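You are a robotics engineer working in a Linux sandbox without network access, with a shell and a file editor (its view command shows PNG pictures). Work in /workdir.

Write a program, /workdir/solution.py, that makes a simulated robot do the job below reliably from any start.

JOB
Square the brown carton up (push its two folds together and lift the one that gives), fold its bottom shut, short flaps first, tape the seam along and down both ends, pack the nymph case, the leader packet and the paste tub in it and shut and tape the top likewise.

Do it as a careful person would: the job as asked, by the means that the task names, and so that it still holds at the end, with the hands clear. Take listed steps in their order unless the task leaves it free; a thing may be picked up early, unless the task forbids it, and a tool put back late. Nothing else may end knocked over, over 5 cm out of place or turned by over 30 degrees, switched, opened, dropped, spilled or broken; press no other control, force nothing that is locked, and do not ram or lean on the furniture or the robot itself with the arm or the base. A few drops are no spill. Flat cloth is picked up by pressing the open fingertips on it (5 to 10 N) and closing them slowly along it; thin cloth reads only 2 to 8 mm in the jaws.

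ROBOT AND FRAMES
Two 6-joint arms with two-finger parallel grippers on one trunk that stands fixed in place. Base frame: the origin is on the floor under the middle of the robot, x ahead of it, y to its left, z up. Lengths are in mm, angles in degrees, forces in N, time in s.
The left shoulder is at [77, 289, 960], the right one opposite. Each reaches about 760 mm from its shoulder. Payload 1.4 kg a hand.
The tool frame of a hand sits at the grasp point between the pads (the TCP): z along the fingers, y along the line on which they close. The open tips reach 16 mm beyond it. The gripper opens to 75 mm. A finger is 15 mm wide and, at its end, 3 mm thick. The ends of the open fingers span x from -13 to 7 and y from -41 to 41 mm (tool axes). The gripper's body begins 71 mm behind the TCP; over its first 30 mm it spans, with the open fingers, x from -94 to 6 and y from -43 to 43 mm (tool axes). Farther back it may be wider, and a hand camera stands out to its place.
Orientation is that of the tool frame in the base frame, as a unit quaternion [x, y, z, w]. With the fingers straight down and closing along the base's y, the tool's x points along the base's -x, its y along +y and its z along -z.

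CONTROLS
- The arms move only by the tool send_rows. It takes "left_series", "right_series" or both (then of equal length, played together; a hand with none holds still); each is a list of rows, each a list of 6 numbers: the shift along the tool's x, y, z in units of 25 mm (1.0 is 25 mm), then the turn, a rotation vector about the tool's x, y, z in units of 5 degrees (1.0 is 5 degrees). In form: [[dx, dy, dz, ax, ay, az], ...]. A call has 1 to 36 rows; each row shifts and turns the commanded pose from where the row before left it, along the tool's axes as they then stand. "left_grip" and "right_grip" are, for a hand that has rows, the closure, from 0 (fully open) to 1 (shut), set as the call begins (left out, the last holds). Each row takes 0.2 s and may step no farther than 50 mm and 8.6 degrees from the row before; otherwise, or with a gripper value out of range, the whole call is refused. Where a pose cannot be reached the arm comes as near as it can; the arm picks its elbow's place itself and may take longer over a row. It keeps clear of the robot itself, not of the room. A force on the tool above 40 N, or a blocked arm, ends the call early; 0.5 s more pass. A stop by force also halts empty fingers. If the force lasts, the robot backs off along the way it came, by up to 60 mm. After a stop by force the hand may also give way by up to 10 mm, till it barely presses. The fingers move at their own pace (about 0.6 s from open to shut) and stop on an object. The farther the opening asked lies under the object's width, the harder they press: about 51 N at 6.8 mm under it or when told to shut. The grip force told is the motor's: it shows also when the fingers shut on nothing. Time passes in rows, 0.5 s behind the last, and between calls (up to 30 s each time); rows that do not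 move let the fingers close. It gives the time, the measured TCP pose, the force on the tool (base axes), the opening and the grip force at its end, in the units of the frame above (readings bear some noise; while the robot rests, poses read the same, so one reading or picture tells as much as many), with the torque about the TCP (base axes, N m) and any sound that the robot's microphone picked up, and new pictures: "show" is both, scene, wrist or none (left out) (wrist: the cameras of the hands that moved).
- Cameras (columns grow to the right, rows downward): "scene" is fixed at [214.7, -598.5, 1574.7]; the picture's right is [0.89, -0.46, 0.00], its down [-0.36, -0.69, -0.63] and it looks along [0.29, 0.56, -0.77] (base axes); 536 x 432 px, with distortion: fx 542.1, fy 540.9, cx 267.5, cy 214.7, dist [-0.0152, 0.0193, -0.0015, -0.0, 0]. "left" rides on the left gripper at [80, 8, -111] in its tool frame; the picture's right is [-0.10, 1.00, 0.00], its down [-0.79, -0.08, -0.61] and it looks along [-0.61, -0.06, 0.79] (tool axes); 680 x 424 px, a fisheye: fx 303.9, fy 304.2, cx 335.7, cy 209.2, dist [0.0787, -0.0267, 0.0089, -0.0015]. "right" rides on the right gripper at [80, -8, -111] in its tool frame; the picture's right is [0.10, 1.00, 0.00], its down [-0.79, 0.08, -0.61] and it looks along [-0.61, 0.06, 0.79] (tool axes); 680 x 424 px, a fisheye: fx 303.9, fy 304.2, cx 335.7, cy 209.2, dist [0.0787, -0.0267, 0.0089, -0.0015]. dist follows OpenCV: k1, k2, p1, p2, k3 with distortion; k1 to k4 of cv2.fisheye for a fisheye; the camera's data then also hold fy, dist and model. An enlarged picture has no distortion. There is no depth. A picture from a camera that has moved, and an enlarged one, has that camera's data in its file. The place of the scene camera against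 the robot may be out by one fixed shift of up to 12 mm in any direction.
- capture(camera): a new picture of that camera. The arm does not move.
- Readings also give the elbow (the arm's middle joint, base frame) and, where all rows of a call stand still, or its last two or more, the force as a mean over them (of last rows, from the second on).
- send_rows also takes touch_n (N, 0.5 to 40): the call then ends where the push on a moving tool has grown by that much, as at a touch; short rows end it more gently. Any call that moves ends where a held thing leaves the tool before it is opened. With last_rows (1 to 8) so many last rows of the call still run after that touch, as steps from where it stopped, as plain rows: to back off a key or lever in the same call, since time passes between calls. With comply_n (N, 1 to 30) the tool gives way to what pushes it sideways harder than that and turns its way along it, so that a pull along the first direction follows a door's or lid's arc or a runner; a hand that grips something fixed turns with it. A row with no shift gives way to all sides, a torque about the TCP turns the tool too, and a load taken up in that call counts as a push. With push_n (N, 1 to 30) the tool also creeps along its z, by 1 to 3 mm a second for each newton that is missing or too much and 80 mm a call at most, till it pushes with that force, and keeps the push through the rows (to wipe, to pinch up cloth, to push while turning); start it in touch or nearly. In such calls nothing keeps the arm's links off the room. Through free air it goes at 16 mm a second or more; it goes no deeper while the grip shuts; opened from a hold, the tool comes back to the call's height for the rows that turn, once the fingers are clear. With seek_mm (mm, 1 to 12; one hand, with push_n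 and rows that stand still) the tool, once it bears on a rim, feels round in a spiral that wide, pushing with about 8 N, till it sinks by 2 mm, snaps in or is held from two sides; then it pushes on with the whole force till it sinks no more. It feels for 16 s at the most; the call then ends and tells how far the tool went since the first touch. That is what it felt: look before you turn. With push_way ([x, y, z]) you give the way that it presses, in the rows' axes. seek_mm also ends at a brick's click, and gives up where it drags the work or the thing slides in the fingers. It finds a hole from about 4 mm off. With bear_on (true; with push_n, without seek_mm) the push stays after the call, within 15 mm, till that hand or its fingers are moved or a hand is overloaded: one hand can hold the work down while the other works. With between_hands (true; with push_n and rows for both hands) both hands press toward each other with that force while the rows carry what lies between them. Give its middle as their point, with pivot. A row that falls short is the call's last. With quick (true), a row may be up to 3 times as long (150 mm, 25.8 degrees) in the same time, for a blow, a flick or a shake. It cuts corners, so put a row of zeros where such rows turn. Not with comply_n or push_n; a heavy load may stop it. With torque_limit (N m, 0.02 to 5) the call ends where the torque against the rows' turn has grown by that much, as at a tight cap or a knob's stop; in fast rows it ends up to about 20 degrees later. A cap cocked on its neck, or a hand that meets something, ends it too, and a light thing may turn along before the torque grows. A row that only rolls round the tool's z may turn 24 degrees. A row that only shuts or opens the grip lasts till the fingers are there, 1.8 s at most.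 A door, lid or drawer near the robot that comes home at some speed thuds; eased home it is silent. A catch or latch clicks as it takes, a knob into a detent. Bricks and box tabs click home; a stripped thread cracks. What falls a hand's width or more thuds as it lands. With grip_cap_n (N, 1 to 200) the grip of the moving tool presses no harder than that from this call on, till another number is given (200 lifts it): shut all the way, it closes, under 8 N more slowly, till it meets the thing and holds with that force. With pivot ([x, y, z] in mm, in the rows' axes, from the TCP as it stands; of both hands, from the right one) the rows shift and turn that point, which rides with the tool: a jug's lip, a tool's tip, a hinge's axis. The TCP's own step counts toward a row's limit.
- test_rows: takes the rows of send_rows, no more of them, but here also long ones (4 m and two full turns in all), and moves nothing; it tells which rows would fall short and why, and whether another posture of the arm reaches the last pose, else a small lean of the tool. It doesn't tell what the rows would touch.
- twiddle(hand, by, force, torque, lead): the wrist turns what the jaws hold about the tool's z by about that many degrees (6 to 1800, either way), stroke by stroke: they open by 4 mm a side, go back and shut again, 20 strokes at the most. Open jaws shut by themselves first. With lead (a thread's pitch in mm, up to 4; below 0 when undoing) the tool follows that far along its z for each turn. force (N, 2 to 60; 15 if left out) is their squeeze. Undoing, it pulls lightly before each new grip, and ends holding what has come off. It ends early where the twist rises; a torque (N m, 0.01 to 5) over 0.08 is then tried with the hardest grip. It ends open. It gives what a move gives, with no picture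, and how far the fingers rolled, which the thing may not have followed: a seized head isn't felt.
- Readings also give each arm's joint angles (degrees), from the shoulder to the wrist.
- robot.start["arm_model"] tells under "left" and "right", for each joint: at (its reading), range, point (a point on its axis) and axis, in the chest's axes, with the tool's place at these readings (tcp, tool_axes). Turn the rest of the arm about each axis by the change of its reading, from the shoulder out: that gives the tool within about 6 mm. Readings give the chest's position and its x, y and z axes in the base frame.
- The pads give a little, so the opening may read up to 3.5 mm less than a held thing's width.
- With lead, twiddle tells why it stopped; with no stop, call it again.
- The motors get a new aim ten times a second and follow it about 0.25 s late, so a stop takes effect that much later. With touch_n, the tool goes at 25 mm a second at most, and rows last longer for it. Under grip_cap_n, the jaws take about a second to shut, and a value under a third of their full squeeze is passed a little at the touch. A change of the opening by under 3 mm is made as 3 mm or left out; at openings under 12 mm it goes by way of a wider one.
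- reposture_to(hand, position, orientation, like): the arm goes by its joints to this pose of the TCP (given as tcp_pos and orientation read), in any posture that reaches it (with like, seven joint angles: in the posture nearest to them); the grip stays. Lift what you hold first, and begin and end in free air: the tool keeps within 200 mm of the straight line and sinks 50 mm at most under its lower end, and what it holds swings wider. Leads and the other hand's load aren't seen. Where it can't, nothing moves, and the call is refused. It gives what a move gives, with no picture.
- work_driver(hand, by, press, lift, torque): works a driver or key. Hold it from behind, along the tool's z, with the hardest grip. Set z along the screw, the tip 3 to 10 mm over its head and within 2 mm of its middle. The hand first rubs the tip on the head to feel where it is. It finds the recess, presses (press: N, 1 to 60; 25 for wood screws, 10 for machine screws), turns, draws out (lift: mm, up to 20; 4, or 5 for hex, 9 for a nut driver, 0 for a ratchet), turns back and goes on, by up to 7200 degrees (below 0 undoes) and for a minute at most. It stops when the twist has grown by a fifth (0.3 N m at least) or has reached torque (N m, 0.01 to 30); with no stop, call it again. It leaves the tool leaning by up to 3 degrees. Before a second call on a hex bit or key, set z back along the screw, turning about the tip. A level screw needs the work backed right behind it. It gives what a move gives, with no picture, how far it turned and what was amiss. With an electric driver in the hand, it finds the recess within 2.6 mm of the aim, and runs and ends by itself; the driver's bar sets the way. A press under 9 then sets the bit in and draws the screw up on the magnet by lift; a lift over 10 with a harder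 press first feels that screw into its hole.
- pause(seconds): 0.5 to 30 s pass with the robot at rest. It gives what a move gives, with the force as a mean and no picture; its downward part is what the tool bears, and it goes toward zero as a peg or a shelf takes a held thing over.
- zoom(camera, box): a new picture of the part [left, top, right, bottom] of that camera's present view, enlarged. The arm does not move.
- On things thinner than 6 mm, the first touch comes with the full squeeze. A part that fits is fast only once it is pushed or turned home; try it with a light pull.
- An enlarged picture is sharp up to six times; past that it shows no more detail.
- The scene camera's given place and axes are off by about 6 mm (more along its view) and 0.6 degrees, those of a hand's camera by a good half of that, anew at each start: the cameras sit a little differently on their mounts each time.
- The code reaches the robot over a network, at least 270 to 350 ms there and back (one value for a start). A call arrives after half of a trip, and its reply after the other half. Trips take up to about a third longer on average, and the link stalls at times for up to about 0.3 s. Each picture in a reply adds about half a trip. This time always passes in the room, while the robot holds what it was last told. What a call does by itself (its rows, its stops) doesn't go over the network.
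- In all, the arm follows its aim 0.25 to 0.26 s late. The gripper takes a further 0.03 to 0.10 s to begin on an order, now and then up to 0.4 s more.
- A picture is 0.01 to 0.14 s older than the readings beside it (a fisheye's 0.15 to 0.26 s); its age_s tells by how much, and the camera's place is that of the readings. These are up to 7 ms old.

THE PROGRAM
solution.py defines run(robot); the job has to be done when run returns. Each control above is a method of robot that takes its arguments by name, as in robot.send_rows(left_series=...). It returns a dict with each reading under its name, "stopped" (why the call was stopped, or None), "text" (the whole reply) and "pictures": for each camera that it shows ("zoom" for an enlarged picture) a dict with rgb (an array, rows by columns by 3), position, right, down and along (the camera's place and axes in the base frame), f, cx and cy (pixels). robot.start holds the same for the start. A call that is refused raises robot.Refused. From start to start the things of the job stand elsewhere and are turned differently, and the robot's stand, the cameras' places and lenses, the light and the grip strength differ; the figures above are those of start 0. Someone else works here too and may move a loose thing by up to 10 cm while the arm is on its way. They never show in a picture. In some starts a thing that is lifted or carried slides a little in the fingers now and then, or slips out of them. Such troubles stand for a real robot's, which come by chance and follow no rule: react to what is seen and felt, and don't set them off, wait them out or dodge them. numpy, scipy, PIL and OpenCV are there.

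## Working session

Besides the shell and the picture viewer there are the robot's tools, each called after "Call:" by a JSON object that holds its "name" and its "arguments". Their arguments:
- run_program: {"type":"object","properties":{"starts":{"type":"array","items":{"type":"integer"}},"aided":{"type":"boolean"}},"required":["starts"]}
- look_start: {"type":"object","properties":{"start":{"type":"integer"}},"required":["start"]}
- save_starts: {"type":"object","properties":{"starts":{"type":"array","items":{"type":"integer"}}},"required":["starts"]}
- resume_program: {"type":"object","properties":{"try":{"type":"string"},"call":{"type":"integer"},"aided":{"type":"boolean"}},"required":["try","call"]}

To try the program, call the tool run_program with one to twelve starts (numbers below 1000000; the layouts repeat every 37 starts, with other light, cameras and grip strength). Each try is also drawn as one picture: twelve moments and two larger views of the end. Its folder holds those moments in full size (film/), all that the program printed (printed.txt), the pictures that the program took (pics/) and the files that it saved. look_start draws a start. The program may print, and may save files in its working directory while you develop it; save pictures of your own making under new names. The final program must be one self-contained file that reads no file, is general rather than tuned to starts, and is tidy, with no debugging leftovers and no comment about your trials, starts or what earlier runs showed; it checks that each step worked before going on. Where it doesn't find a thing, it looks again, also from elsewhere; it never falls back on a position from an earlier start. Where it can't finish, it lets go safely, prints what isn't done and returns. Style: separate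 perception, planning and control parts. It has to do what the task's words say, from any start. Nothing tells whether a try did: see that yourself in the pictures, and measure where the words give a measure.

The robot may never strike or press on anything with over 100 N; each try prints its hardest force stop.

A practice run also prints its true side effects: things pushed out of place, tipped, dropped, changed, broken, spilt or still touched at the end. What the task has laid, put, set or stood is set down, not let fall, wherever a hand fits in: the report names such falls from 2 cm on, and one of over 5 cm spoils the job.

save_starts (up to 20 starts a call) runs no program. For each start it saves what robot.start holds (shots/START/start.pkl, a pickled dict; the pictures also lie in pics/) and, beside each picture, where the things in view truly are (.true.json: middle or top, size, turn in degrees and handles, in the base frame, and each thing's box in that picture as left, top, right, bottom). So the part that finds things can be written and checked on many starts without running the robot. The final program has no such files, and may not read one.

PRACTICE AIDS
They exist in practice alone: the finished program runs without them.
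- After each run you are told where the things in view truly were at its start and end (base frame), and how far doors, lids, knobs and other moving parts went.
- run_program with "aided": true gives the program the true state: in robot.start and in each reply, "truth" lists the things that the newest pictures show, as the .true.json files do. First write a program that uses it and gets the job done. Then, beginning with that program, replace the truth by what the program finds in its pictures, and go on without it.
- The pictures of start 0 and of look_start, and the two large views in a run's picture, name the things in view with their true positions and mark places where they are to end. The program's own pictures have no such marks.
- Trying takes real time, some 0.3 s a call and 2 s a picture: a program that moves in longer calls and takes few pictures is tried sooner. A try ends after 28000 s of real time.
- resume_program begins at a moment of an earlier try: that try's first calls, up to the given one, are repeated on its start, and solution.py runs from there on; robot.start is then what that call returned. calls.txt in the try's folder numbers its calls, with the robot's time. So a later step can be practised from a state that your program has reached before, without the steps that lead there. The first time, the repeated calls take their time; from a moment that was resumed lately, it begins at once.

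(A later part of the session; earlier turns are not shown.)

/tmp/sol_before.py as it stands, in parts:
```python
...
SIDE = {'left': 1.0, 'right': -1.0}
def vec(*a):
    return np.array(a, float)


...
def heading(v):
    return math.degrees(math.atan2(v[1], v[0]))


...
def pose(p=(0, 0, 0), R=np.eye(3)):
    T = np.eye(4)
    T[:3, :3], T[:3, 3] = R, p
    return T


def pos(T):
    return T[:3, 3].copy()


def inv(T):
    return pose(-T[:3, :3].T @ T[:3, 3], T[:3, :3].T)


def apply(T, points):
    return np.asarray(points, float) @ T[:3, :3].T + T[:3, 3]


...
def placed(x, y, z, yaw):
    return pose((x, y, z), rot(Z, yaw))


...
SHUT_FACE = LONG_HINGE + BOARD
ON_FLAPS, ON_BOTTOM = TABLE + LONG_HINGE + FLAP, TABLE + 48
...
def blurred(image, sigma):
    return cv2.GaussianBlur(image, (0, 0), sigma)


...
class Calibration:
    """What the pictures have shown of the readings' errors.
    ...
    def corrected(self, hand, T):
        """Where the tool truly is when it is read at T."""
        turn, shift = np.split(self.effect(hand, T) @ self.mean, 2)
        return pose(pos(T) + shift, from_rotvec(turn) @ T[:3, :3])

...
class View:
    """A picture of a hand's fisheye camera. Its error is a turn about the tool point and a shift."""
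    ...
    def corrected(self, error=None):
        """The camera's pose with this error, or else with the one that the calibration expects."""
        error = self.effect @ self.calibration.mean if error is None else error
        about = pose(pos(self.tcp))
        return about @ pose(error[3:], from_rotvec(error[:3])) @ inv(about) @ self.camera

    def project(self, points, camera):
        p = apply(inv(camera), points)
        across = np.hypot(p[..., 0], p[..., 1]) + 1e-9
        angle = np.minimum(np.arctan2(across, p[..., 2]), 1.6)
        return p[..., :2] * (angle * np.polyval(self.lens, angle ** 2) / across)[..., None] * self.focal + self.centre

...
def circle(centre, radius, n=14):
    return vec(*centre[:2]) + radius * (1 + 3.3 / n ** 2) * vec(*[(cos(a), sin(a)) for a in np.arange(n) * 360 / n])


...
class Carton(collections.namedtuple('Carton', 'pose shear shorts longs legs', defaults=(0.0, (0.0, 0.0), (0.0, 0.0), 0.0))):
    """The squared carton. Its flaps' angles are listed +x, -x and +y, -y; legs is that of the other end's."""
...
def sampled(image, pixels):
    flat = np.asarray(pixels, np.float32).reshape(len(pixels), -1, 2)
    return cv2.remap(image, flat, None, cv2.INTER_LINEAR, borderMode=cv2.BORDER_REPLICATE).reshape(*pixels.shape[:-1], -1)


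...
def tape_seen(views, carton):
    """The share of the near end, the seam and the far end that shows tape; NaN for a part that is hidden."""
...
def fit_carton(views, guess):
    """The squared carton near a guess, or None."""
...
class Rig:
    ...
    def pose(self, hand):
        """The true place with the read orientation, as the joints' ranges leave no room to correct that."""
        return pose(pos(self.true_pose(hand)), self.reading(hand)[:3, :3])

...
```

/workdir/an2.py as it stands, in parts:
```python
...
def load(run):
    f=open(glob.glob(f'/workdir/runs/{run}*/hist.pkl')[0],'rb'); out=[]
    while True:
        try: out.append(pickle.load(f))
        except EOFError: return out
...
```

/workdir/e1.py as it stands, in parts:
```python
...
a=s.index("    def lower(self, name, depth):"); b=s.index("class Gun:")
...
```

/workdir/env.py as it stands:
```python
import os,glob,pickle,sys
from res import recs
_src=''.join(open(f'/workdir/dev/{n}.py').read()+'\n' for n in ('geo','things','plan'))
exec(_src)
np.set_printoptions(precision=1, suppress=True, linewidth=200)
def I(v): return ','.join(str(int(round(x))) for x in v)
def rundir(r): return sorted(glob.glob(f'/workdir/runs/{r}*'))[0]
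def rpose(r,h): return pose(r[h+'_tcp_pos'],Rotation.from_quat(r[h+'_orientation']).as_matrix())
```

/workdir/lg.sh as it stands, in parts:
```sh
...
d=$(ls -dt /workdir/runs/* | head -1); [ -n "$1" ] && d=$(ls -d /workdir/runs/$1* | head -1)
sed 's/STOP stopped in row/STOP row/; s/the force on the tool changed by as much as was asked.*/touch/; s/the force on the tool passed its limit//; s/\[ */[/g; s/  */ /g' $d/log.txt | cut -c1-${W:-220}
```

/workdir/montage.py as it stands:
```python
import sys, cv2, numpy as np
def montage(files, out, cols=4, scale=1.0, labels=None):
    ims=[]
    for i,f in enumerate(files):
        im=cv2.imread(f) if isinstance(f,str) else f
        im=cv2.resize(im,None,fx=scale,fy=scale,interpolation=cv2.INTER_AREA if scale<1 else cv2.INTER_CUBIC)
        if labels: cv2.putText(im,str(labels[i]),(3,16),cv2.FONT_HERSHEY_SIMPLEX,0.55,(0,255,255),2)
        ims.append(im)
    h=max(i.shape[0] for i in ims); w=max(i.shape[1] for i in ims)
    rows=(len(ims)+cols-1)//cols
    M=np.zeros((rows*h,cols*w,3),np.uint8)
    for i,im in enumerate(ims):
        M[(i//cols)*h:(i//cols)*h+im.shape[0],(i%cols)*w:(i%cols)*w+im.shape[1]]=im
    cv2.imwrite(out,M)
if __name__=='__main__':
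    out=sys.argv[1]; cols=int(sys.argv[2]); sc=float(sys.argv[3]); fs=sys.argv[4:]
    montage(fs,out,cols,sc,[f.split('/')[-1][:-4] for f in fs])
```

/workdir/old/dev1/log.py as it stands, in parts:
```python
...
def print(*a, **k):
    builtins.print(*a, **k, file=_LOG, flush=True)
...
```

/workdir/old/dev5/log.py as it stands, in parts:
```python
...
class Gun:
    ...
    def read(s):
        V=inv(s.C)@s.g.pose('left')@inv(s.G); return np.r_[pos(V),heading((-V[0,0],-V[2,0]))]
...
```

```bash
cd /workdir && P=runs/098_start186/pics; python3 montage.py view/a.png 3 0.75 $P/313_left.png $P/406_left.png $P/407_right.png $P/409_left.png $P/500_left.png $P/501_right.png $P/503_left.png $P/595_left.png $P/596_right.png $P/598_left.png; ls $P | grep png | sed -n 40,80p | tr '\n' ' '; grep -n "def tape_seen" -A48 dev/eyes.py
```

```text
226_right.png 228_left.png 233_left.png 234_right.png 239_left.png 247_right.png 249_right.png 261_right.png 266_right.png 268_right.png 271_right.png 273_right.png 276_right.png 278_right.png 280_right.png 282_right.png 286_right.png 288_right.png 309_left.png 310_right.png 313_left.png 322_left.png 323_right.png 325_left.png 331_left.png 332_right.png 336_left.png 344_right.png 346_right.png 359_right.png 363_right.png 365_right.png 368_right.png 370_right.png 372_right.png 374_right.png 376_right.png 379_right.png 383_right.png 385_right.png 406_left.png 138:def tape_seen(views, carton):
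139-    """The share of the near end, the seam and the far end that shows tape; NaN for a part that is hidden."""
140-    wall, shares = HALF_LONG + BOARD, []
141-    ends = [vec(*[(s * wall, 0, SHUT_FACE - z) for z in range(9, 30, 4)]) for s in (-1, 1)]
142-    for line, out in ((ends[0], -X), (vec(*[(x, 0, SHUT_FACE) for x in range(-90, 91, 6)]), Z), (ends[1], X)):
143-        points = apply(carton.pose, line[:, None] + np.outer((-8, 8, -40, 40), Y))
144-        contrast = np.full(len(line), np.nan)
145-        for view in views:
146-            camera = view.corrected()
147-            pixels = view.project(points, camera)
148-            hue = sampled(blurred(view.colour[..., 1:], 1.0), pixels)
149-            differs = np.linalg.norm(hue[:, :2, None] - hue[:, None, 2:], axis=3).min((1, 2))
150-            facing = unit(pos(camera) - points.mean((0, 1))) @ carton.pose[:3, :3] @ out > 0.2
151-            contrast = np.fmax(contrast, np.where(view.sees(pixels).all(1) & facing, differs, np.nan))
152-        shown = contrast[~np.isnan(contrast)]
153-        CONTRAST.append(np.round(np.percentile(shown, (10, 90)), 2) if len(shown) else None)  #DEV
154-        shares.append((shown > 0.2).mean() if len(shown) > len(line) / 2 else np.nan)
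155-    return vec(*shares)
156-
157-
158-def lies_inside(view, carton, name):
159-    """Tells whether a view into the open carton shows an item's colours."""
160-    points = apply(carton.pose, [(x, y, -10) for x in range(-84, 85, 4) for y in range(-60, 61, 4)])
161-    shown = sampled(view.tints[np.setdiff1d(LOOKS[name][1], PLAIN)].max(0), view.project(points, view.corrected()))
162-    return 16 * (shown > 0.7).sum() > 0.2 * SIZE[name][0] * SIZE[name][1]
163-
164-
165-def fit_carton(views, guess):
166-    """The squared carton near a guess, or None."""
167-    def taped(fit, least):
168-        return min(fit.params[6:8]) > least and tape_seen(views, guess.changed(fit.params))[1] > 0.7
169-
170-    FITS[:] = []  #DEV
171-    for reach, turn in ((40, 15), (120, 45)):
172-        fit = carton_fit(views, guess, (reach, reach, turn, 8, 5, 5, 5, 5))
173-        fit.search(reach, 20, np.arange(-turn, turn + 1, 5)).refine((9, 6, 4))
174-        for _ in range(0 if taped(fit, 78) else 3):
175-            moves = [fit.scan(4 + flap, np.arange(-36, 121 if flap < 2 else 91, 6.0), CARD) for flap in (2, 3, 0, 1)]
176-            fit.refine((6, 4, 3))
177-            if max(moves) < 15:
178-                break
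179-        if guess.changed(fit.params).shut() or taped(fit, 62):
180-            fit.fix(slice(4, 8), (98, 98, 90, 90)).refine((4, 3))
181-        FITS.append(fit)  #DEV
182-        if fit.share > 0.72 and fit.filled() > 0.55:
183-            fit.teach()
184-            return guess.changed(fit.params)
185-    return None
186-
```

View /workdir/view/a.png

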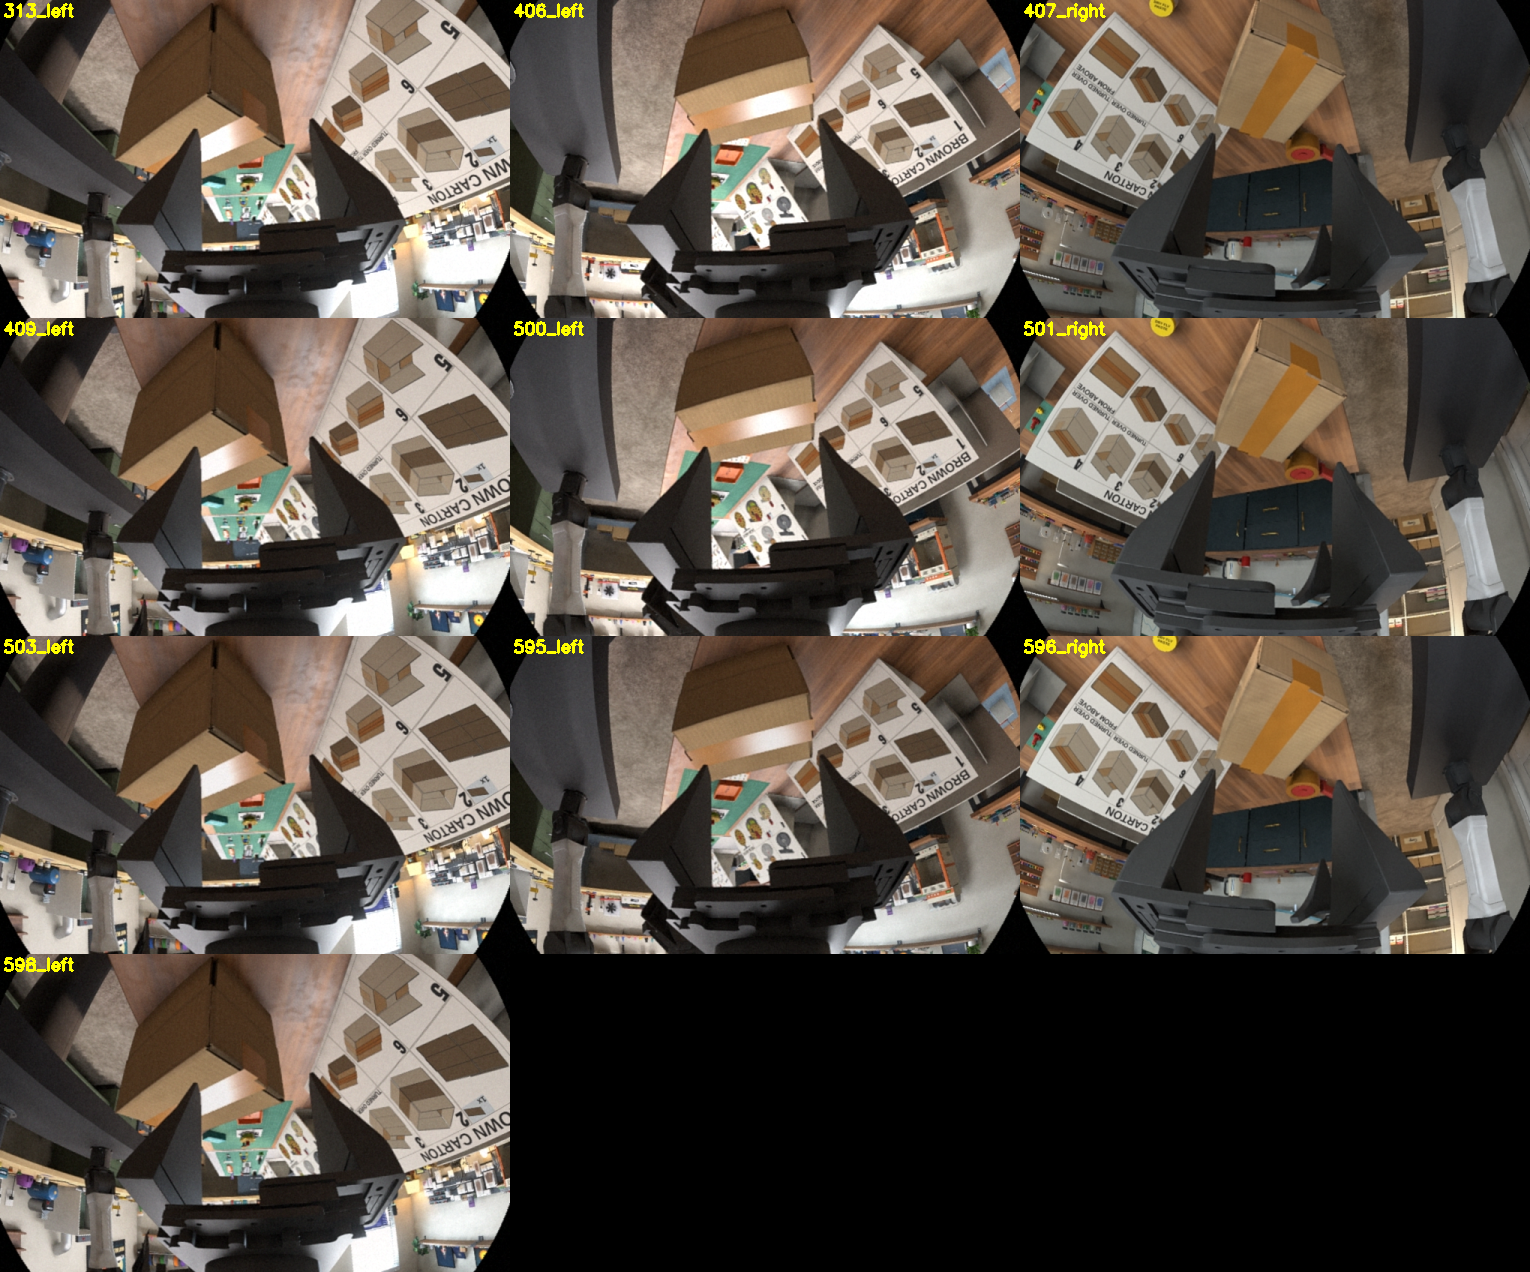

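```bash
cd /workdir && cat runs/098_start186/pics/313_left.json; echo; cat v1.py; echo ----; cat tv.py; echo ----; ls runs/095_start9 | head -30; grep -n "def view" -A22 dev/rig.py; cat dev/spy.py
```

```text
{"position": [467.0, 296.4, 1012.4], "right": [0.9974, 0.0398, 0.0607], "down": [-0.043, -0.35, 0.9358], "along": [0.0586, -0.9359, -0.3474], "f": 303.9, "cx": 335.7, "cy": 209.2, "fy": 304.2, "dist": [0.0787, -0.0267, 0.0089, -0.0015], "model": "fisheye", "age_s": 0.199}
from data import *
R=Run(sys.argv[1]); ims=[R.view(int(a)).rgb[:,:,::-1].copy() for a in sys.argv[2:]]
sheet([np.clip(i*1.15,0,255).astype(np.uint8) for i in ims],2)
----
from data import *
R=Run(sys.argv[1]); ims=[]
for c in [c for c in R.calls if c[0]=='tape_seen'][:int(sys.argv[2])]:
    for i in c[1][-2:]: ims.append(np.clip(R.view(i).rgb[:300,100:580,::-1]*1.2,0,255).astype(np.uint8))
sheet(ims,2)
----
calls.txt
film
film.png
log.txt
pics
printed.txt
rec.pkl
solution.py
78:    def view(self, hand):
79-        reply = self.robot.capture(camera=hand)
80-        spy_view(self, hand, reply)  #DEV
81-        return View(reply['pictures'][hand], self.reading(hand), hand, self.width(hand), self.calibration)
82-
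83-    def wait(self, seconds):
84-        self.note(self.robot.pause(seconds=seconds))
85-
86-    def send(self, paths, grips=None, **options):
87-        """Plays one row for each commanded pose; returns why it stopped, if it did."""
88-        args = {h + '_grip': float(g) for h, g in (grips or {}).items()}
89-        for hand, path in paths.items():
90-            steps = [inv(A) @ B for A, B in zip([self.sent[hand]] + path, path)]
91-            args[hand + '_series'] = [np.r_[pos(S) / 25, rotvec(S) / 5].tolist() for S in steps]
92-        lag = {h: pos(self.pose(h)) - pos(self.sent[h]) for h in paths}
93-        self.note(self.robot.send_rows(**args, **options))
94-        stopped, short = self.last['stopped'], shortfalls(self.last)
95-        for hand, path in paths.items():
96-            path = [self.sent[hand]] + path
97-            if 'is now the measured one' in (stopped or ''):
98-                self.sent[hand] = self.reading(hand)
99-            elif stopped:
100-                fine = [blend(A, B, t) for A, B in zip(path, path[1:]) for t in np.linspace(0, 1, 11)]
import time as _time
def _fits(): return ' '.join(f'[{f.score:.0f} {f.share:.2f} {f.filled():.2f}]' for f in FITS)
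def _rec(fn,views,args,res): dump('call',fn,[v.id for v in views],args,tuple(res) if isinstance(res,tuple) else res)
_find,_fit_carton,_follow,_tape_seen,_Ground=find,fit_carton,follow_carton,tape_seen,Ground
def find(views,name,guess=None):
    T=_find(views,name,guess); _rec('find',views,(name,guess),T); e=''
    t=merged(views).get('red tape gun' if name==GUN else name)
    tr=true_flat(views) if name==FLAT else None if t is None else placed(*t['centre'],t['yaw'])@pose(-MIDDLE[name])
    if tr is not None and T is not None:
        d=apply(T,MIDDLE[name])-apply(tr,MIDDLE[name]); dy=0 if name==TUB else wrap(heading(T[:3,0])-heading(tr[:3,0]),180 if name in SIZE else 360)
        e=f'err {I(d[:2])} {dy:.0f}'+(' !BAD' if np.hypot(*d[:2])>15 or abs(dy)>8 else '')
    log('  > find',f'v{views[0].id}',name[:6],show(T)+('!' if T is None else ''),e,_fits()); return T
def _carton(fn,views,guess,K):
    _rec(fn,views,(tuple(guess),),K); e=''
    T=true_carton(views,guess)
    if T is not None and K is None: e='true '+show(T)
    elif T is not None:
        d=pos(K.pose)-pos(T.pose); dy=rotvec(K.pose@inv(T.pose)); df=K.params()[3:]-T.params()[3:]
        if min(T.longs)>75: df[1:3]=0
        e=f'err {I(d[:2])} {dy[2]:.0f} f{I(df)}'+(' !BAD' if np.hypot(*d[:2])>14 or abs(dy[2])>5 or np.abs(df).max()>12 else '')
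    log('  >',fn,f'v{views[0].id}',show(K)+('!' if K is None else ''),e,_fits())
def fit_carton(views,guess):
    K=_fit_carton(views,guess); _carton('fit_carton',views,guess,K); return K
def follow_carton(view,guess):
    K,f=_follow(view,guess); _carton('follow',[view],guess,K); return K,f
def tape_seen(views,carton):
    CONTRAST[:]=[]; s=_tape_seen(views,carton)
    if len(views)>2: _rec('tape_seen',views,(tuple(carton),),s); log('tape seen',np.round(s*100),[None if c is None else I(100*c) for c in CONTRAST])
    return s
class Ground(_Ground):
    def __init__(s,views,loose):
        super().__init__(views,loose); _rec('Ground',views,(loose,),None); log('tape ground',s.edge,s.back,I(views[0].calibration.mean[:7]),I(views[0].calibration.mean[13:20]))
def spy_roller(g,C,U,seen):
    fits=_fits(); dump('call','roller',[len(SEEN)-1],(C,U),seen); e=''
    t=SEEN[-1].get('red tape gun')
    if t is None and 'truth' in g.robot.start:
        r=g.robot.capture(camera='left'); dump('skip'); t={t['name']:t for t in r.get('truth',[])}.get('red tape gun')
    if t is not None:
        a=unit(apply(U,(-235.5,33.5,0))-apply(U,GUN_MIDDLE)); b=unit(vec(*t['handles'][0])-vec(*t['centre']))
        R=from_rotvec(np.degrees(np.cross(a,b)))@U[:3,:3]; e='true '+I(apply(inv(C),vec(*t['centre'])-R@GUN_MIDDLE))
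    log('  > roller pred',I(apply(inv(C),pos(U))),'seen','-' if seen is None else I(apply(inv(C),seen)),e,fits)
```

```bash
cd /workdir && cat dev/eyes.py
```

```text
# ---------------------------------------------------------------- perception: finding the things

CELL = 5.0
GRID = np.stack(np.meshgrid(np.arange(150, 900, CELL), np.arange(-720, 800, CELL), indexing='ij'), -1)


def from_above(view, layers, height):
    """Layers of a picture laid onto a level plane, and how sharply the camera sees each cell of it."""
    camera, points = view.corrected(), np.dstack([GRID, np.full(GRID.shape[:2], height)])
    pixels = view.project(points, camera)
    steep = (camera[2, 3] - height) / np.linalg.norm(points - pos(camera), axis=2)
    return [sampled(layer, pixels)[..., 0] for layer in layers], view.sees(pixels) * (steep > 0.33) * steep ** 3


def stencils(name, yaw):
    """For each tint of a thing, a filter that answers to its top view."""
    faces, tint = LOOKS[name]
    corners = apply(pose(R=rot(Z, yaw)), faces - MIDDLE[name])[..., 1::-1] / CELL
    half = int(np.abs(corners).max()) + 8
    drawn = np.full((2 * half + 1,) * 2, PLAIN, np.uint8)
    for k in np.argsort(faces[..., 2].mean(1)):
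        cv2.fillConvexPoly(drawn, np.rint(corners[k] + half).astype(np.int32), int(tint[k]))
    masks = {k: np.float32(drawn == k) for k in sorted(set(tint) - {PLAIN, DARK})}
    filters = {k: mask - 0.8 * blurred(mask, 4) for k, mask in masks.items()}
    return {k: f / np.abs(f).sum() / len(filters) for k, f in filters.items()}


def candidates(views, name, count):
    """The places and turns at which a thing's colours fit best in any one view."""
    best, turn = np.full(GRID.shape[:2], -1.0), np.zeros(GRID.shape[:2])
    filters = {yaw: stencils(name, yaw) for yaw in range(0, 15 if name == TUB else 360, 15)}
    for view in views:
        maps, sharp = from_above(view, view.tints[list(filters[0])], LEVEL[name] + LOOKS[name][0][..., 2].max() - 2)
        maps = [np.float32((m - 0.3) * (sharp > 0)) for m in maps]
        for yaw, group in filters.items():
            answer = sum(cv2.filter2D(m, -1, f, borderType=cv2.BORDER_CONSTANT) for m, f in zip(maps, group.values()))
            turn, best = np.where(answer > best, yaw, turn), np.maximum(answer, best)
    found = []
    for _ in range(count):
        cell = np.unravel_index(best.argmax(), best.shape)
        found.append((*GRID[cell], turn[cell]))
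        best[np.linalg.norm(GRID - GRID[cell], axis=2) < 55] = -1
    return found


def lying(name, params):
    return placed(*params[:2], LEVEL[name], params[2]) @ pose(-MIDDLE[name])


def fit_lying(views, name, guess):
    """The best fit of a lying thing near a guess of its x, y and yaw."""
    faces, tint = LOOKS[name]
    point = vec(*guess[:2], LEVEL[name])
    views = sorted(views, key=lambda v: np.linalg.norm(pos(v.camera) - point))
    views = views[:1] + [v for v in views[1:] if np.linalg.norm(pos(v.camera) - point) < 650]
    spread, turns = ((40, 40, 0.01), [0]) if name == TUB else ((40, 40, 20), (-21, -14, -7, 0, 7, 14, 21))
    fits = [Fit(views, lambda p: (apply(lying(name, p), faces), tint), vec(*guess) + Z * flip, spread)
            for flip in ((0, 180) if name in (FLAT, CASE) else (0,))]
    for fit in fits:
        fit.search(30, 30, turns).refine()
    fits.sort(key=lambda fit: -fit.score)
    fits[0].lead = fits[0].score - fits[-1].score  #DEV
    return fits[0]


def convincing(fit, name, expected=False):
    """Tells whether a fit shows the thing; where it was expected, a sharp outline makes up for washed-out colours."""
    least = {GUN: 0.4, CASE: 0.5, TUB: 0.72}.get(name, 0.62)
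    if expected and fit.share > 0.86 and np.linalg.norm(fit.params[:2] - fit.guess[:2]) < 15:
        least *= 0.65
    coloured = fit.filled() > least and (name != TUB or fit.filled(RED) < 0.015)
    return coloured and fit.share > 0.78 and fit.doubt()[:2].max() < 25 and fit.doubt()[2] < 5


def find(views, name, guess=None):
    """The pose of a thing that lies on the table, or None."""
    best = None if guess is None else fit_lying(views, name, (*apply(guess, MIDDLE[name])[:2], heading(guess[:3, 0])))
    FITS[:] = [best]  #DEV
    if best is None or not convincing(best, name, expected=True):
        fits = [fit_lying(views, name, place) for place in candidates(views, name, 3)]
        FITS[:] = fits  #DEV
        best = max((fit for fit in fits if convincing(fit, name)), key=lambda fit: fit.score * fit.share, default=None)
    if best is None:
        return None
    best.teach()
    return lying(name, best.params)


def shadowed(view, things):
    """The cells of the table that these things, given by name and pose, hide from a view."""
    hidden, eye = np.zeros(GRID.shape[:2], np.uint8), pos(view.corrected())
    for name, T in things.items():
        rays = apply(T, LOOKS[name][0]).reshape(-1, 3) - eye
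        cells = ((eye + rays * (TABLE - eye[2]) / rays[:, 2:])[:, :2] - GRID[0, 0]) / CELL
        cv2.fillConvexPoly(hidden, cv2.convexHull(np.rint(cells[:, ::-1]).astype(np.int32)), 1)
    return cv2.dilate(hidden, np.ones((5, 5))) > 0


class Ground:
    """The table without the loose things: its near edge, the foot of what stands behind, its bare parts and its mat."""

    def __init__(self, views, loose):
        bare, mat, steps, weight = 0.0, 0.0, 0.0, 1e-3
        for view in views:
            warmth = view.colour[..., 0] + 2.5 * view.colour[..., 2] - view.colour[..., 1]
            (wood, green, glare, warmth), sharp = from_above(view, (*view.tints[[WOOD, GREEN, GLARE]], warmth), TABLE)
            hidden = shadowed(view, loose)
            trust = sharp * np.where(hidden, 0.04, 1 - 0.95 * glare)
            bare, weight = bare + trust * np.where(hidden, 1, np.maximum(wood, green)), weight + trust
            mat = mat + trust * ~hidden * green
            whole = cv2.erode(np.float32(sharp * ~hidden), np.ones((5, 1)))
            steps = steps + whole * np.clip(np.roll(warmth, -1, 0) - np.roll(warmth, 1, 0), -0.5, 0.5)
        xs, ys = GRID[:, 0, 0], GRID[0, :, 1]
        steps = steps[:, np.abs(ys) < 400].sum(1) / weight[:, np.abs(ys) < 400].sum(1)
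        self.edge = xs[np.argmax(steps * (xs > 195) * (xs < 450))]
        free = cv2.medianBlur(np.uint8(bare / weight > 0.5), 5) * (GRID[..., 0] > self.edge)
        _, parts, sizes, _ = cv2.connectedComponentsWithStats(cv2.morphologyEx(free, cv2.MORPH_OPEN, np.ones((3, 3))))
        free = np.uint8(parts == 1 + np.argmax(sizes[1:, cv2.CC_STAT_AREA]))
        behind = (free == 0) & (GRID[..., 0] > self.edge + 200) | (GRID[..., 0] == xs[-1])
        self.back = np.percentile(xs[behind.argmax(0)][(ys > -100) & (ys < 350)], 30) - CELL
        _, parts, sizes, _ = cv2.connectedComponentsWithStats(1 - free)
        free[sizes[parts, cv2.CC_STAT_AREA] < 12] = 1
        self.clearance = CELL * (cv2.distanceTransform(free, cv2.DIST_L2, 5) - cv2.distanceTransform(1 - free, cv2.DIST_L2, 5))
        self.mat = np.float32(cv2.medianBlur(np.uint8(mat / weight > 0.5), 7))

    def room(self, points):
        """How far these points all lie from what is not bare table."""
        return float(sampled(self.clearance, (points - GRID[0, 0])[:, ::-1] / CELL).min())

    def on_mat(self, points):
        return sampled(self.mat, (points - GRID[0, 0])[:, ::-1] / CELL).max() > 0.3


def carton_fit(views, guess, spread):
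    return Fit(views, lambda params: guess.changed(params).shape(), guess.params(), spread)


def tape_seen(views, carton):
    """The share of the near end, the seam and the far end that shows tape; NaN for a part that is hidden."""
    wall, shares = HALF_LONG + BOARD, []
    ends = [vec(*[(s * wall, 0, SHUT_FACE - z) for z in range(9, 30, 4)]) for s in (-1, 1)]
    for line, out in ((ends[0], -X), (vec(*[(x, 0, SHUT_FACE) for x in range(-90, 91, 6)]), Z), (ends[1], X)):
        points = apply(carton.pose, line[:, None] + np.outer((-8, 8, -40, 40), Y))
        contrast = np.full(len(line), np.nan)
        for view in views:
            camera = view.corrected()
            pixels = view.project(points, camera)
            hue = sampled(blurred(view.colour[..., 1:], 1.0), pixels)
            differs = np.linalg.norm(hue[:, :2, None] - hue[:, None, 2:], axis=3).min((1, 2))
            facing = unit(pos(camera) - points.mean((0, 1))) @ carton.pose[:3, :3] @ out > 0.2
            contrast = np.fmax(contrast, np.where(view.sees(pixels).all(1) & facing, differs, np.nan))
        shown = contrast[~np.isnan(contrast)]
        CONTRAST.append(np.round(np.percentile(shown, (10, 90)), 2) if len(shown) else None)  #DEV
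        shares.append((shown > 0.2).mean() if len(shown) > len(line) / 2 else np.nan)
    return vec(*shares)


def lies_inside(view, carton, name):
    """Tells whether a view into the open carton shows an item's colours."""
    points = apply(carton.pose, [(x, y, -10) for x in range(-84, 85, 4) for y in range(-60, 61, 4)])
    shown = sampled(view.tints[np.setdiff1d(LOOKS[name][1], PLAIN)].max(0), view.project(points, view.corrected()))
    return 16 * (shown > 0.7).sum() > 0.2 * SIZE[name][0] * SIZE[name][1]


def fit_carton(views, guess):
    """The squared carton near a guess, or None."""
    def taped(fit, least):
        return min(fit.params[6:8]) > least and tape_seen(views, guess.changed(fit.params))[1] > 0.7

    FITS[:] = []  #DEV
    for reach, turn in ((40, 15), (120, 45)):
        fit = carton_fit(views, guess, (reach, reach, turn, 8, 5, 5, 5, 5))
        fit.search(reach, 20, np.arange(-turn, turn + 1, 5)).refine((9, 6, 4))
        for _ in range(0 if taped(fit, 78) else 3):
            moves = [fit.scan(4 + flap, np.arange(-36, 121 if flap < 2 else 91, 6.0), CARD) for flap in (2, 3, 0, 1)]
            fit.refine((6, 4, 3))
            if max(moves) < 15:
                break
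        if guess.changed(fit.params).shut() or taped(fit, 62):
            fit.fix(slice(4, 8), (98, 98, 90, 90)).refine((4, 3))
        FITS.append(fit)  #DEV
        if fit.share > 0.72 and fit.filled() > 0.55:
            fit.teach()
            return guess.changed(fit.params)
    return None


def follow_carton(view, carton):
    """The carton, which has hardly moved, in a view from close by, and the fit that found it; or None twice."""
    fit = carton_fit([view], carton, (7, 7, 2.5, 1, 0.01, 0.01, 0.01, 0.01)).search(10, 10, (-4, 0, 4)).refine((6, 4, 3))
    FITS[:] = [fit]  #DEV
    return (carton.changed(fit.params), fit) if fit.share > 0.6 else (None, None)


def find_roller(fit, U, resting):
    """Where the roller of the gun near U is, in the view of a fit of the carton; its height is known if it is resting."""
    faces, tint = ROLLER_LOOK
    roller = Fit(fit.views, lambda p: (apply(pose(p, U[:3, :3]), faces), tint), pos(U), (18, 15, 2 if resting else 10))
    roller.errors, roller.expected, roller.scatter = fit.errors, fit.errors.ravel(), 0.01 * np.eye(6)
    roller.search(32, 8, [0] if resting else (-12, 0, 12)).refine((12, 9, 6, 4))
    FITS[:] = [roller]  #DEV
    return roller.params if roller.share > 0.62 and roller.score > 100 else None
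```

```bash
cd /workdir && cat data.py; cat > pv.py <<'E'
"""Views from the pictures of a run of the final build."""
import sys, json, glob, os, numpy as np, cv2
src=''.join(open(f'dev/{n}.py').read()+'\n' for n in 'head geo things cam shapes fit eyes plan'.split())
CONTRAST=[]; FITS=[]
def log(*a): pass
exec(src)
def mount(hand):
    s=SIDE[hand]
    R=np.column_stack([(-0.10*s,1,0),(-0.79,-0.08*s,-0.61),(-0.61,-0.06*s,0.79)])
    return pose((80,8*s,-111),Rotation.from_matrix(R).as_matrix())
def pview(run,name,cal,width=75):
    p=json.load(open(f'runs/{run}/pics/{name}.json')); p['rgb']=cv2.imread(f'runs/{run}/pics/{name}.png')[:,:,::-1].copy()
    hand=name.split('_')[1]
    cam=pose(p['position'],Rotation.from_matrix(np.column_stack([p[k] for k in ('right','down','along')])).as_matrix())
    v=View(p,cam@inv(mount(hand)),hand,width,cal); v.rgb=p['rgb']; v.name=name
    return v
E
cat > t186.py <<'E'
from pv import *
cal=Calibration()
for names in (('309_left','310_right','313_left'),('406_left','407_right','409_left'),('595_left','596_right','598_left')):
    vs=[pview('098_start186',n,cal) for n in names]
    K=fit_carton(vs[:2],Carton(placed(415,35,ON_FLAPS,50),0,(98,98),(90,90)))
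    CONTRAST[:]=[]
    print(names,None if K is None else (pos(K.pose).round(),round(heading(K.pose[:3,0]))),tape_seen(vs,K),CONTRAST[-3:])
v=vs[2]; im=np.clip(v.rgb[:,:,::-1]*2.0,0,255).astype(np.uint8)
pts=apply(K.pose,vec(*[(103.5,y,SHUT_FACE-z) for z in range(9,30,4) for y in (-8,8,-40,40)]))
im=cv2.resize(im,None,fx=4,fy=4)
for p in v.project(pts,v.corrected()): cv2.circle(im,tuple(int(4*c+2) for c in p),2,(255,0,0),-1)
cv2.imwrite('view/a.png',im[200:1000,900:1800])
px=v.project(pts,v.corrected()).reshape(-1,4,2)
print(sampled(blurred(v.colour,1.0),px).round(2)[2], sampled(blurred(v.rgb.astype(np.float32),1.0),px).round()[2])
E
OMP_NUM_THREADS=1 python3 t186.py
```

```text
import json,re
from env import *
SEEN=[]; FITS=[]; CONTRAST=[]
exec(open('/workdir/dev/cam.py').read())
def loadpic(f):
    p=json.load(open(f[:-4]+'.json')); p['rgb']=cv2.imread(f)[:,:,::-1].copy(); return p
class Run:
    def __init__(s,name):
        s.dir=rundir(name); s.name=s.dir.split('/')[-1]
        fs=sorted((f for f in glob.glob(s.dir+'/pics/*.png') if not os.path.basename(f).startswith('000')),key=lambda f:int(os.path.basename(f).split('_')[0]))
        s.cal=Calibration(); s.meta=[]; s.calls=[]; k=0; step=0
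        for r in recs(s.dir):
            if r[0]=='view': s.meta.append((fs[k],r,step)); k+=1
            elif r[0]=='skip': k+=1
            elif r[0]=='state': step=r[1]['k']
            elif r[0]=='call': s.calls.append((*r[1:],step))
    def view(s,i):
        f,r,step=s.meta[i]; assert r[1] in f,(f,r[1])
        v=View(loadpic(f),r[2],r[1],r[3],s.cal); v.truth=r[4]; v.clock=r[5]; v.file=f; v.step=step; v.poses=r[6] if len(r)>6 else None; v.id=i
        return v
def orthoview(v,x0,x1,y0,y1,z=TABLE,mm=2.0):
    xs=np.arange(x1,x0,-mm); ys=np.arange(y1,y0,-mm)
    G=np.stack(np.broadcast_arrays(xs[:,None],ys[None,:],z),-1).astype(float)
    uv=v.project(G,v.corrected()).astype(np.float32)
    return cv2.remap(v.rgb[:,:,::-1].copy(),uv[...,0],uv[...,1],cv2.INTER_LINEAR)
def grid(im,x1,y1,mm,step=100):
    for x in range(0,x1,step):
        r=int((x1-x)/mm); cv2.line(im,(0,r),(im.shape[1],r),(255,255,0),1) if 0 else None; cv2.putText(im,str(x),(2,r+4),0,0.35,(0,255,255),1)
        for y in range(-1000,y1,step):
            c=int((y1-y)/mm); cv2.circle(im,(c,r),1,(0,255,255),-1)
    for y in range(-1000,y1,step): cv2.putText(im,str(y),(int((y1-y)/mm)-10,10),0,0.35,(0,255,255),1)
    return im
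import collections,time
for _n in ('shapes','fit','eyes'): exec(compile(open(f'/workdir/dev/{_n}.py').read(),_n+'.py','exec'))
def draw(fit,k,scale=1):
    v=fit.views[k]; im=np.clip(v.rgb[:,:,::-1]*1.15,0,255).astype(np.uint8); im=cv2.resize(im,None,fx=scale,fy=scale)
    o=fit.outlines(4)[k]; faces=fit.shape(fit.params)[0]
    if len(o):
        p,n=o.image(faces,fit.camera(k)); s=o.support(faces,fit.camera(k))
        for q,a in zip(p,s): cv2.circle(im,tuple(np.rint((q+.5)*scale-.5).astype(int)),1,(0,255,0) if a>0 else (255,0,255),-1)
    return im
def sheet(ims,cols,name='view/a.png',scale=1):
    ims=[cv2.resize(i,None,fx=scale,fy=scale,interpolation=cv2.INTER_AREA) for i in ims]; ims+=[0*ims[0]]*(-len(ims)%cols)
    cv2.imwrite(name,np.vstack([np.hstack(ims[k:k+cols]) for k in range(0,len(ims),cols)]))
def truth_of(views,name):
    T={}
    for v in views: T.update(v.truth)
    if name==FLAT:
        if 'brown carton' in T: t=T['brown carton']; return placed(*t['centre'][:2],TABLE,t['yaw']+90)@pose((0,-70,0))
        for n,y in (('brown carton back wall',-70),('brown carton left wall',100)):
            if n in T: t=T[n]; return placed(*t['centre'][:2],TABLE,heading(t['axis'])+180)@pose((0,-y,0))
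        return None
    t=T.get('red tape gun' if name==GUN else name)
    return None if t is None else placed(*t['centre'],t['yaw'])@pose(-MIDDLE[name])Traceback (most recent call last):
  File "/workdir/t186.py", line 4, in <module>
    vs=[pview('098_start186',n,cal) for n in names]
        ~~~~~^^^^^^^^^^^^^^^^^^^^^^
  File "/workdir/pv.py", line 15, in pview
    v=View(p,cam@inv(mount(hand)),hand,width,cal); v.rgb=p['rgb']; v.name=name
  File "<string>", line 326, in __init__
NameError: name 'SEEN' is not defined. Did you mean: 'GREEN'?
```

View /workdir/view/a.png

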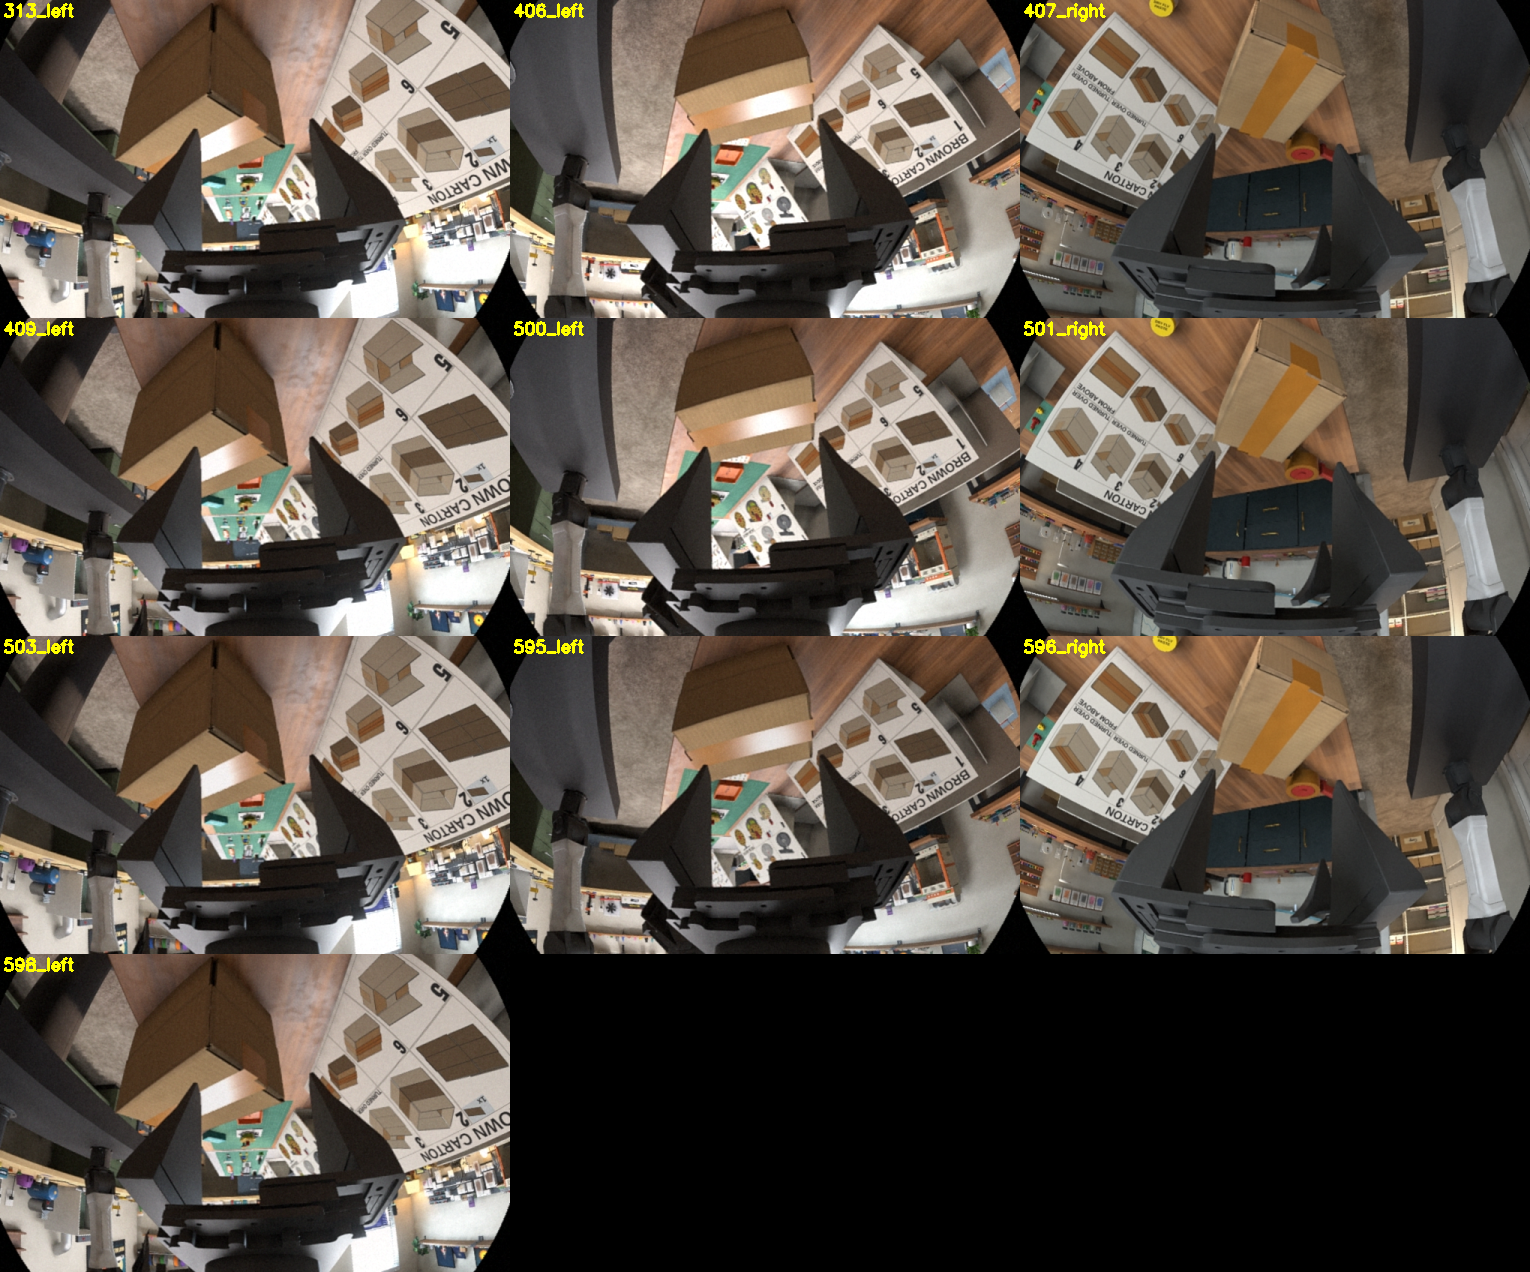

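```bash
cd /workdir && python3 - <<'E'
s=open('pv.py').read()
s=s.replace("CONTRAST=[]; FITS=[]","src=''.join(l for l in src.splitlines(True) if '#DEV' not in l or 'CONTRAST' in l or 'FITS' in l)\nCONTRAST=[]; FITS=[]")
open('pv.py','w').write(s)
E
OMP_NUM_THREADS=1 python3 t186.py
```

```text
('309_left', '310_right', '313_left') (array([418.,  10., 846.]), 42) [1.  1.  0.5] [array([1.01, 1.11]), array([1.03, 1.14]), array([0.15, 0.22])]
('406_left', '407_right', '409_left') (array([422.,  28., 846.]), 43) [1.         1.         0.33333333] [array([1.03, 1.13]), array([1.05, 1.13]), array([0.17, 0.22])]
('595_left', '596_right', '598_left') (array([427.,  27., 846.]), 42) [1.         1.         0.33333333] [array([1.07, 1.2 ]), array([1.04, 1.13]), array([0.12, 0.23])]
[[ 4.25  0.02  0.62]
 [ 4.21 -0.02  0.65]
 [ 4.11  0.27  0.58]
 [ 4.04  0.2   0.59]] [[91. 60. 39.]
 [88. 57. 37.]
 [75. 53. 33.]
 [69. 48. 30.]]
```

View /workdir/view/a.png

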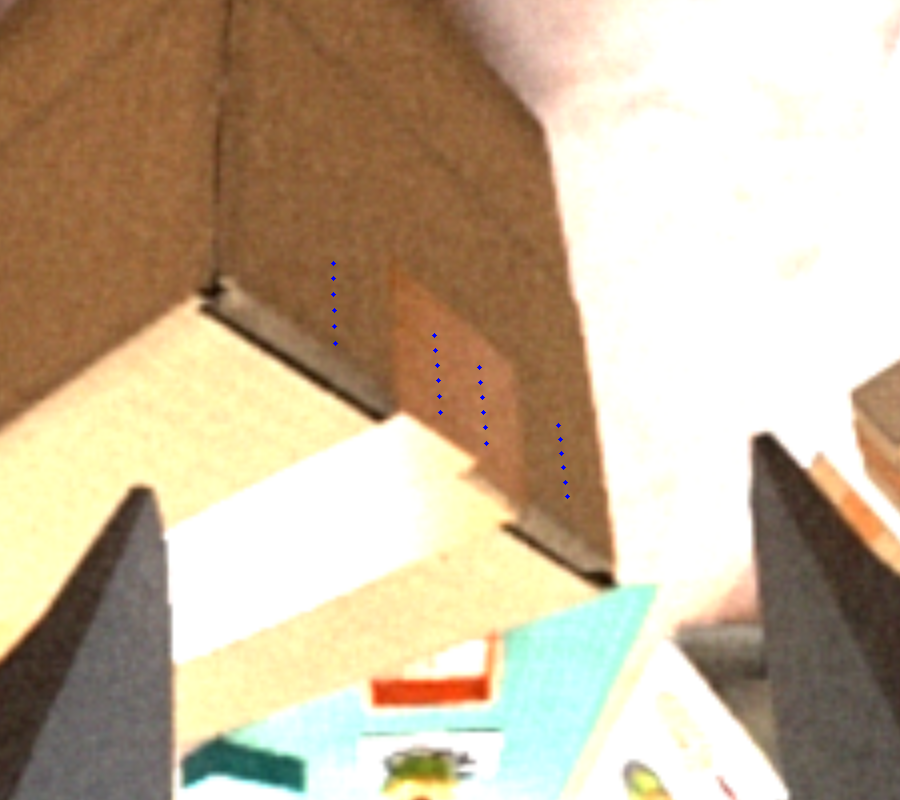

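```bash
cd /workdir && grep -h "tape seen" runs/0[6-9]*/log.txt | wc -l; grep "tape seen" runs/0[6-9]*/log.txt | sed 's#runs/##; s#/log.txt##' | cut -c1-150 | tail -90
```

```text
59
084_start10:tape seen [100. 100.   0.] ['113,116', '86,99', '0,1']
084_start10:tape seen [100. 100.   0.] ['102,112', '86,99', '0,2']
084_start10:tape seen [100. 100.   0.] ['101,114', '85,98', '1,1']
084_start10:tape seen [100. 100.   0.] ['111,117', '87,100', '1,3']
085_start10:tape seen [100. 100. 100.] ['109,112', '81,94', '48,51']
085_start10:tape seen [100. 100. 100.] ['101,111', '87,100', '77,86']
086_start37:tape seen [100. 100.   0.] ['98,112', '98,109', '1,5']
086_start37:tape seen [100. 100.   0.] ['82,88', '99,109', '3,9']
086_start40:tape seen [100. 100. 100.] ['105,122', '82,93', '77,106']
086_start40:tape seen [100. 100. 100.] ['96,115', '87,95', '55,59']
086_start54:tape seen [100. 100. 100.] ['111,123', '87,94', '40,45']
086_start54:tape seen [100. 100. 100.] ['112,123', '86,99', '81,86']
086_start55:tape seen [100. 100. 100.] ['96,110', '95,107', '55,59']
086_start55:tape seen [100. 100. 100.] ['109,121', '97,110', '64,87']
086_start59:tape seen [100. 100. 100.] ['97,108', '80,106', '77,86']
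087_start1:tape seen [100. 100. 100.] ['91,100', '80,88', '60,63']
087_start37:tape seen [100. 100.  83.] ['94,105', '46,107', '20,26']
087_start37:tape seen [100. 100. 100.] ['93,108', '45,107', '27,38']
087_start59:tape seen [100. 100. 100.] ['94,107', '84,107', '69,77']
087_start59:tape seen [100. 100. 100.] ['84,108', '90,108', '83,94']
087_start7:tape seen [100. 100. 100.] ['110,119', '85,95', '58,72']
087_start7:tape seen [100. 100. 100.] ['104,122', '85,94', '54,57']
093_start11:tape seen [100. 100. 100.] ['96,104', '98,111', '32,46']
094_start12:tape seen [100. 100. 100.] ['99,112', '91,99', '55,57']
094_start12:tape seen [100. 100. 100.] ['88,105', '92,100', '84,92']
094_start14:tape seen [100. 100. 100.] ['93,106', '85,99', '70,74']
094_start14:tape seen [100. 100. 100.] ['94,106', '47,98', '88,92']
094_start23:tape seen [100. 100. 100.] ['90,124', '86,97', '43,52']
094_start23:tape seen [100.  97. 100.] ['99,118', '85,98', '51,71']
094_start31:tape seen [100. 100. 100.] ['78,91', '85,102', '71,74']
094_start31:tape seen [100. 100. 100.] ['86,103', '89,104', '77,91']
094_start4:tape seen [100. 100. 100.] ['111,115', '83,90', '85,93']
094_start4:tape seen [100. 100. 100.] ['109,123', '83,91', '69,75']
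094_start5:tape seen [100. 100. 100.] ['92,102', '42,110', '50,58']
094_start71:tape seen [100. 100. 100.] ['93,102', '113,117', '22,25']
094_start71:tape seen [100. 100. 100.] ['76,101', '111,116', '30,44']
094_start8:tape seen [100. 100. 100.] ['68,107', '97,115', '52,57']
094_start8:tape seen [100.  10.   0.] ['77,114', '1,8', '1,2']
094_start8:tape seen [100. 100.  83.] ['87,115', '29,113', '33,77']
095_start13:tape seen [100. 100. 100.] ['86,123', '88,106', '49,55']
095_start13:tape seen [100. 100. 100.] ['107,126', '92,106', '78,86']
095_start15:tape seen [100. 100. 100.] ['95,107', '37,105', '60,74']
095_start15:tape seen [100. 100. 100.] ['93,113', '46,106', '65,98']
095_start21:tape seen [100. 100.  83.] ['100,106', '102,110', '21,25']
095_start21:tape seen [100. 100. 100.] ['95,110', '102,112', '33,38']
095_start24:tape seen [100. 100. 100.] ['116,122', '95,108', '34,40']
095_start24:tape seen [100. 100. 100.] ['103,120', '95,107', '69,84']
095_start27:tape seen [100. 100. 100.] ['77,116', '95,107', '46,48']
095_start27:tape seen [100. 100. 100.] ['77,112', '97,105', '76,100']
095_start33:tape seen [100. 100. 100.] ['95,104', '90,110', '60,64']
095_start33:tape seen [100. 100. 100.] ['73,91', '90,107', '80,89']
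095_start35:tape seen [100.  39.   0.] ['73,92', '1,110', '1,4']
095_start35:tape seen [100.  39.   0.] ['93,110', '1,106', '1,4']
095_start35:tape seen [nan 39.  0.] [None, '1,41', '1,3']
095_start35:tape seen [nan 39.  0.] [None, '2,37', '1,2']
095_start9:tape seen [100. 100. 100.] ['96,115', '95,108', '44,46']
095_start9:tape seen [100. 100. 100.] ['101,120', '98,108', '66,80']
096_start35:tape seen [100. 100.  83.] ['88,103', '93,109', '22,40']
096_start35:tape seen [100. 100.  83.] ['87,106', '96,109', '31,64']
```

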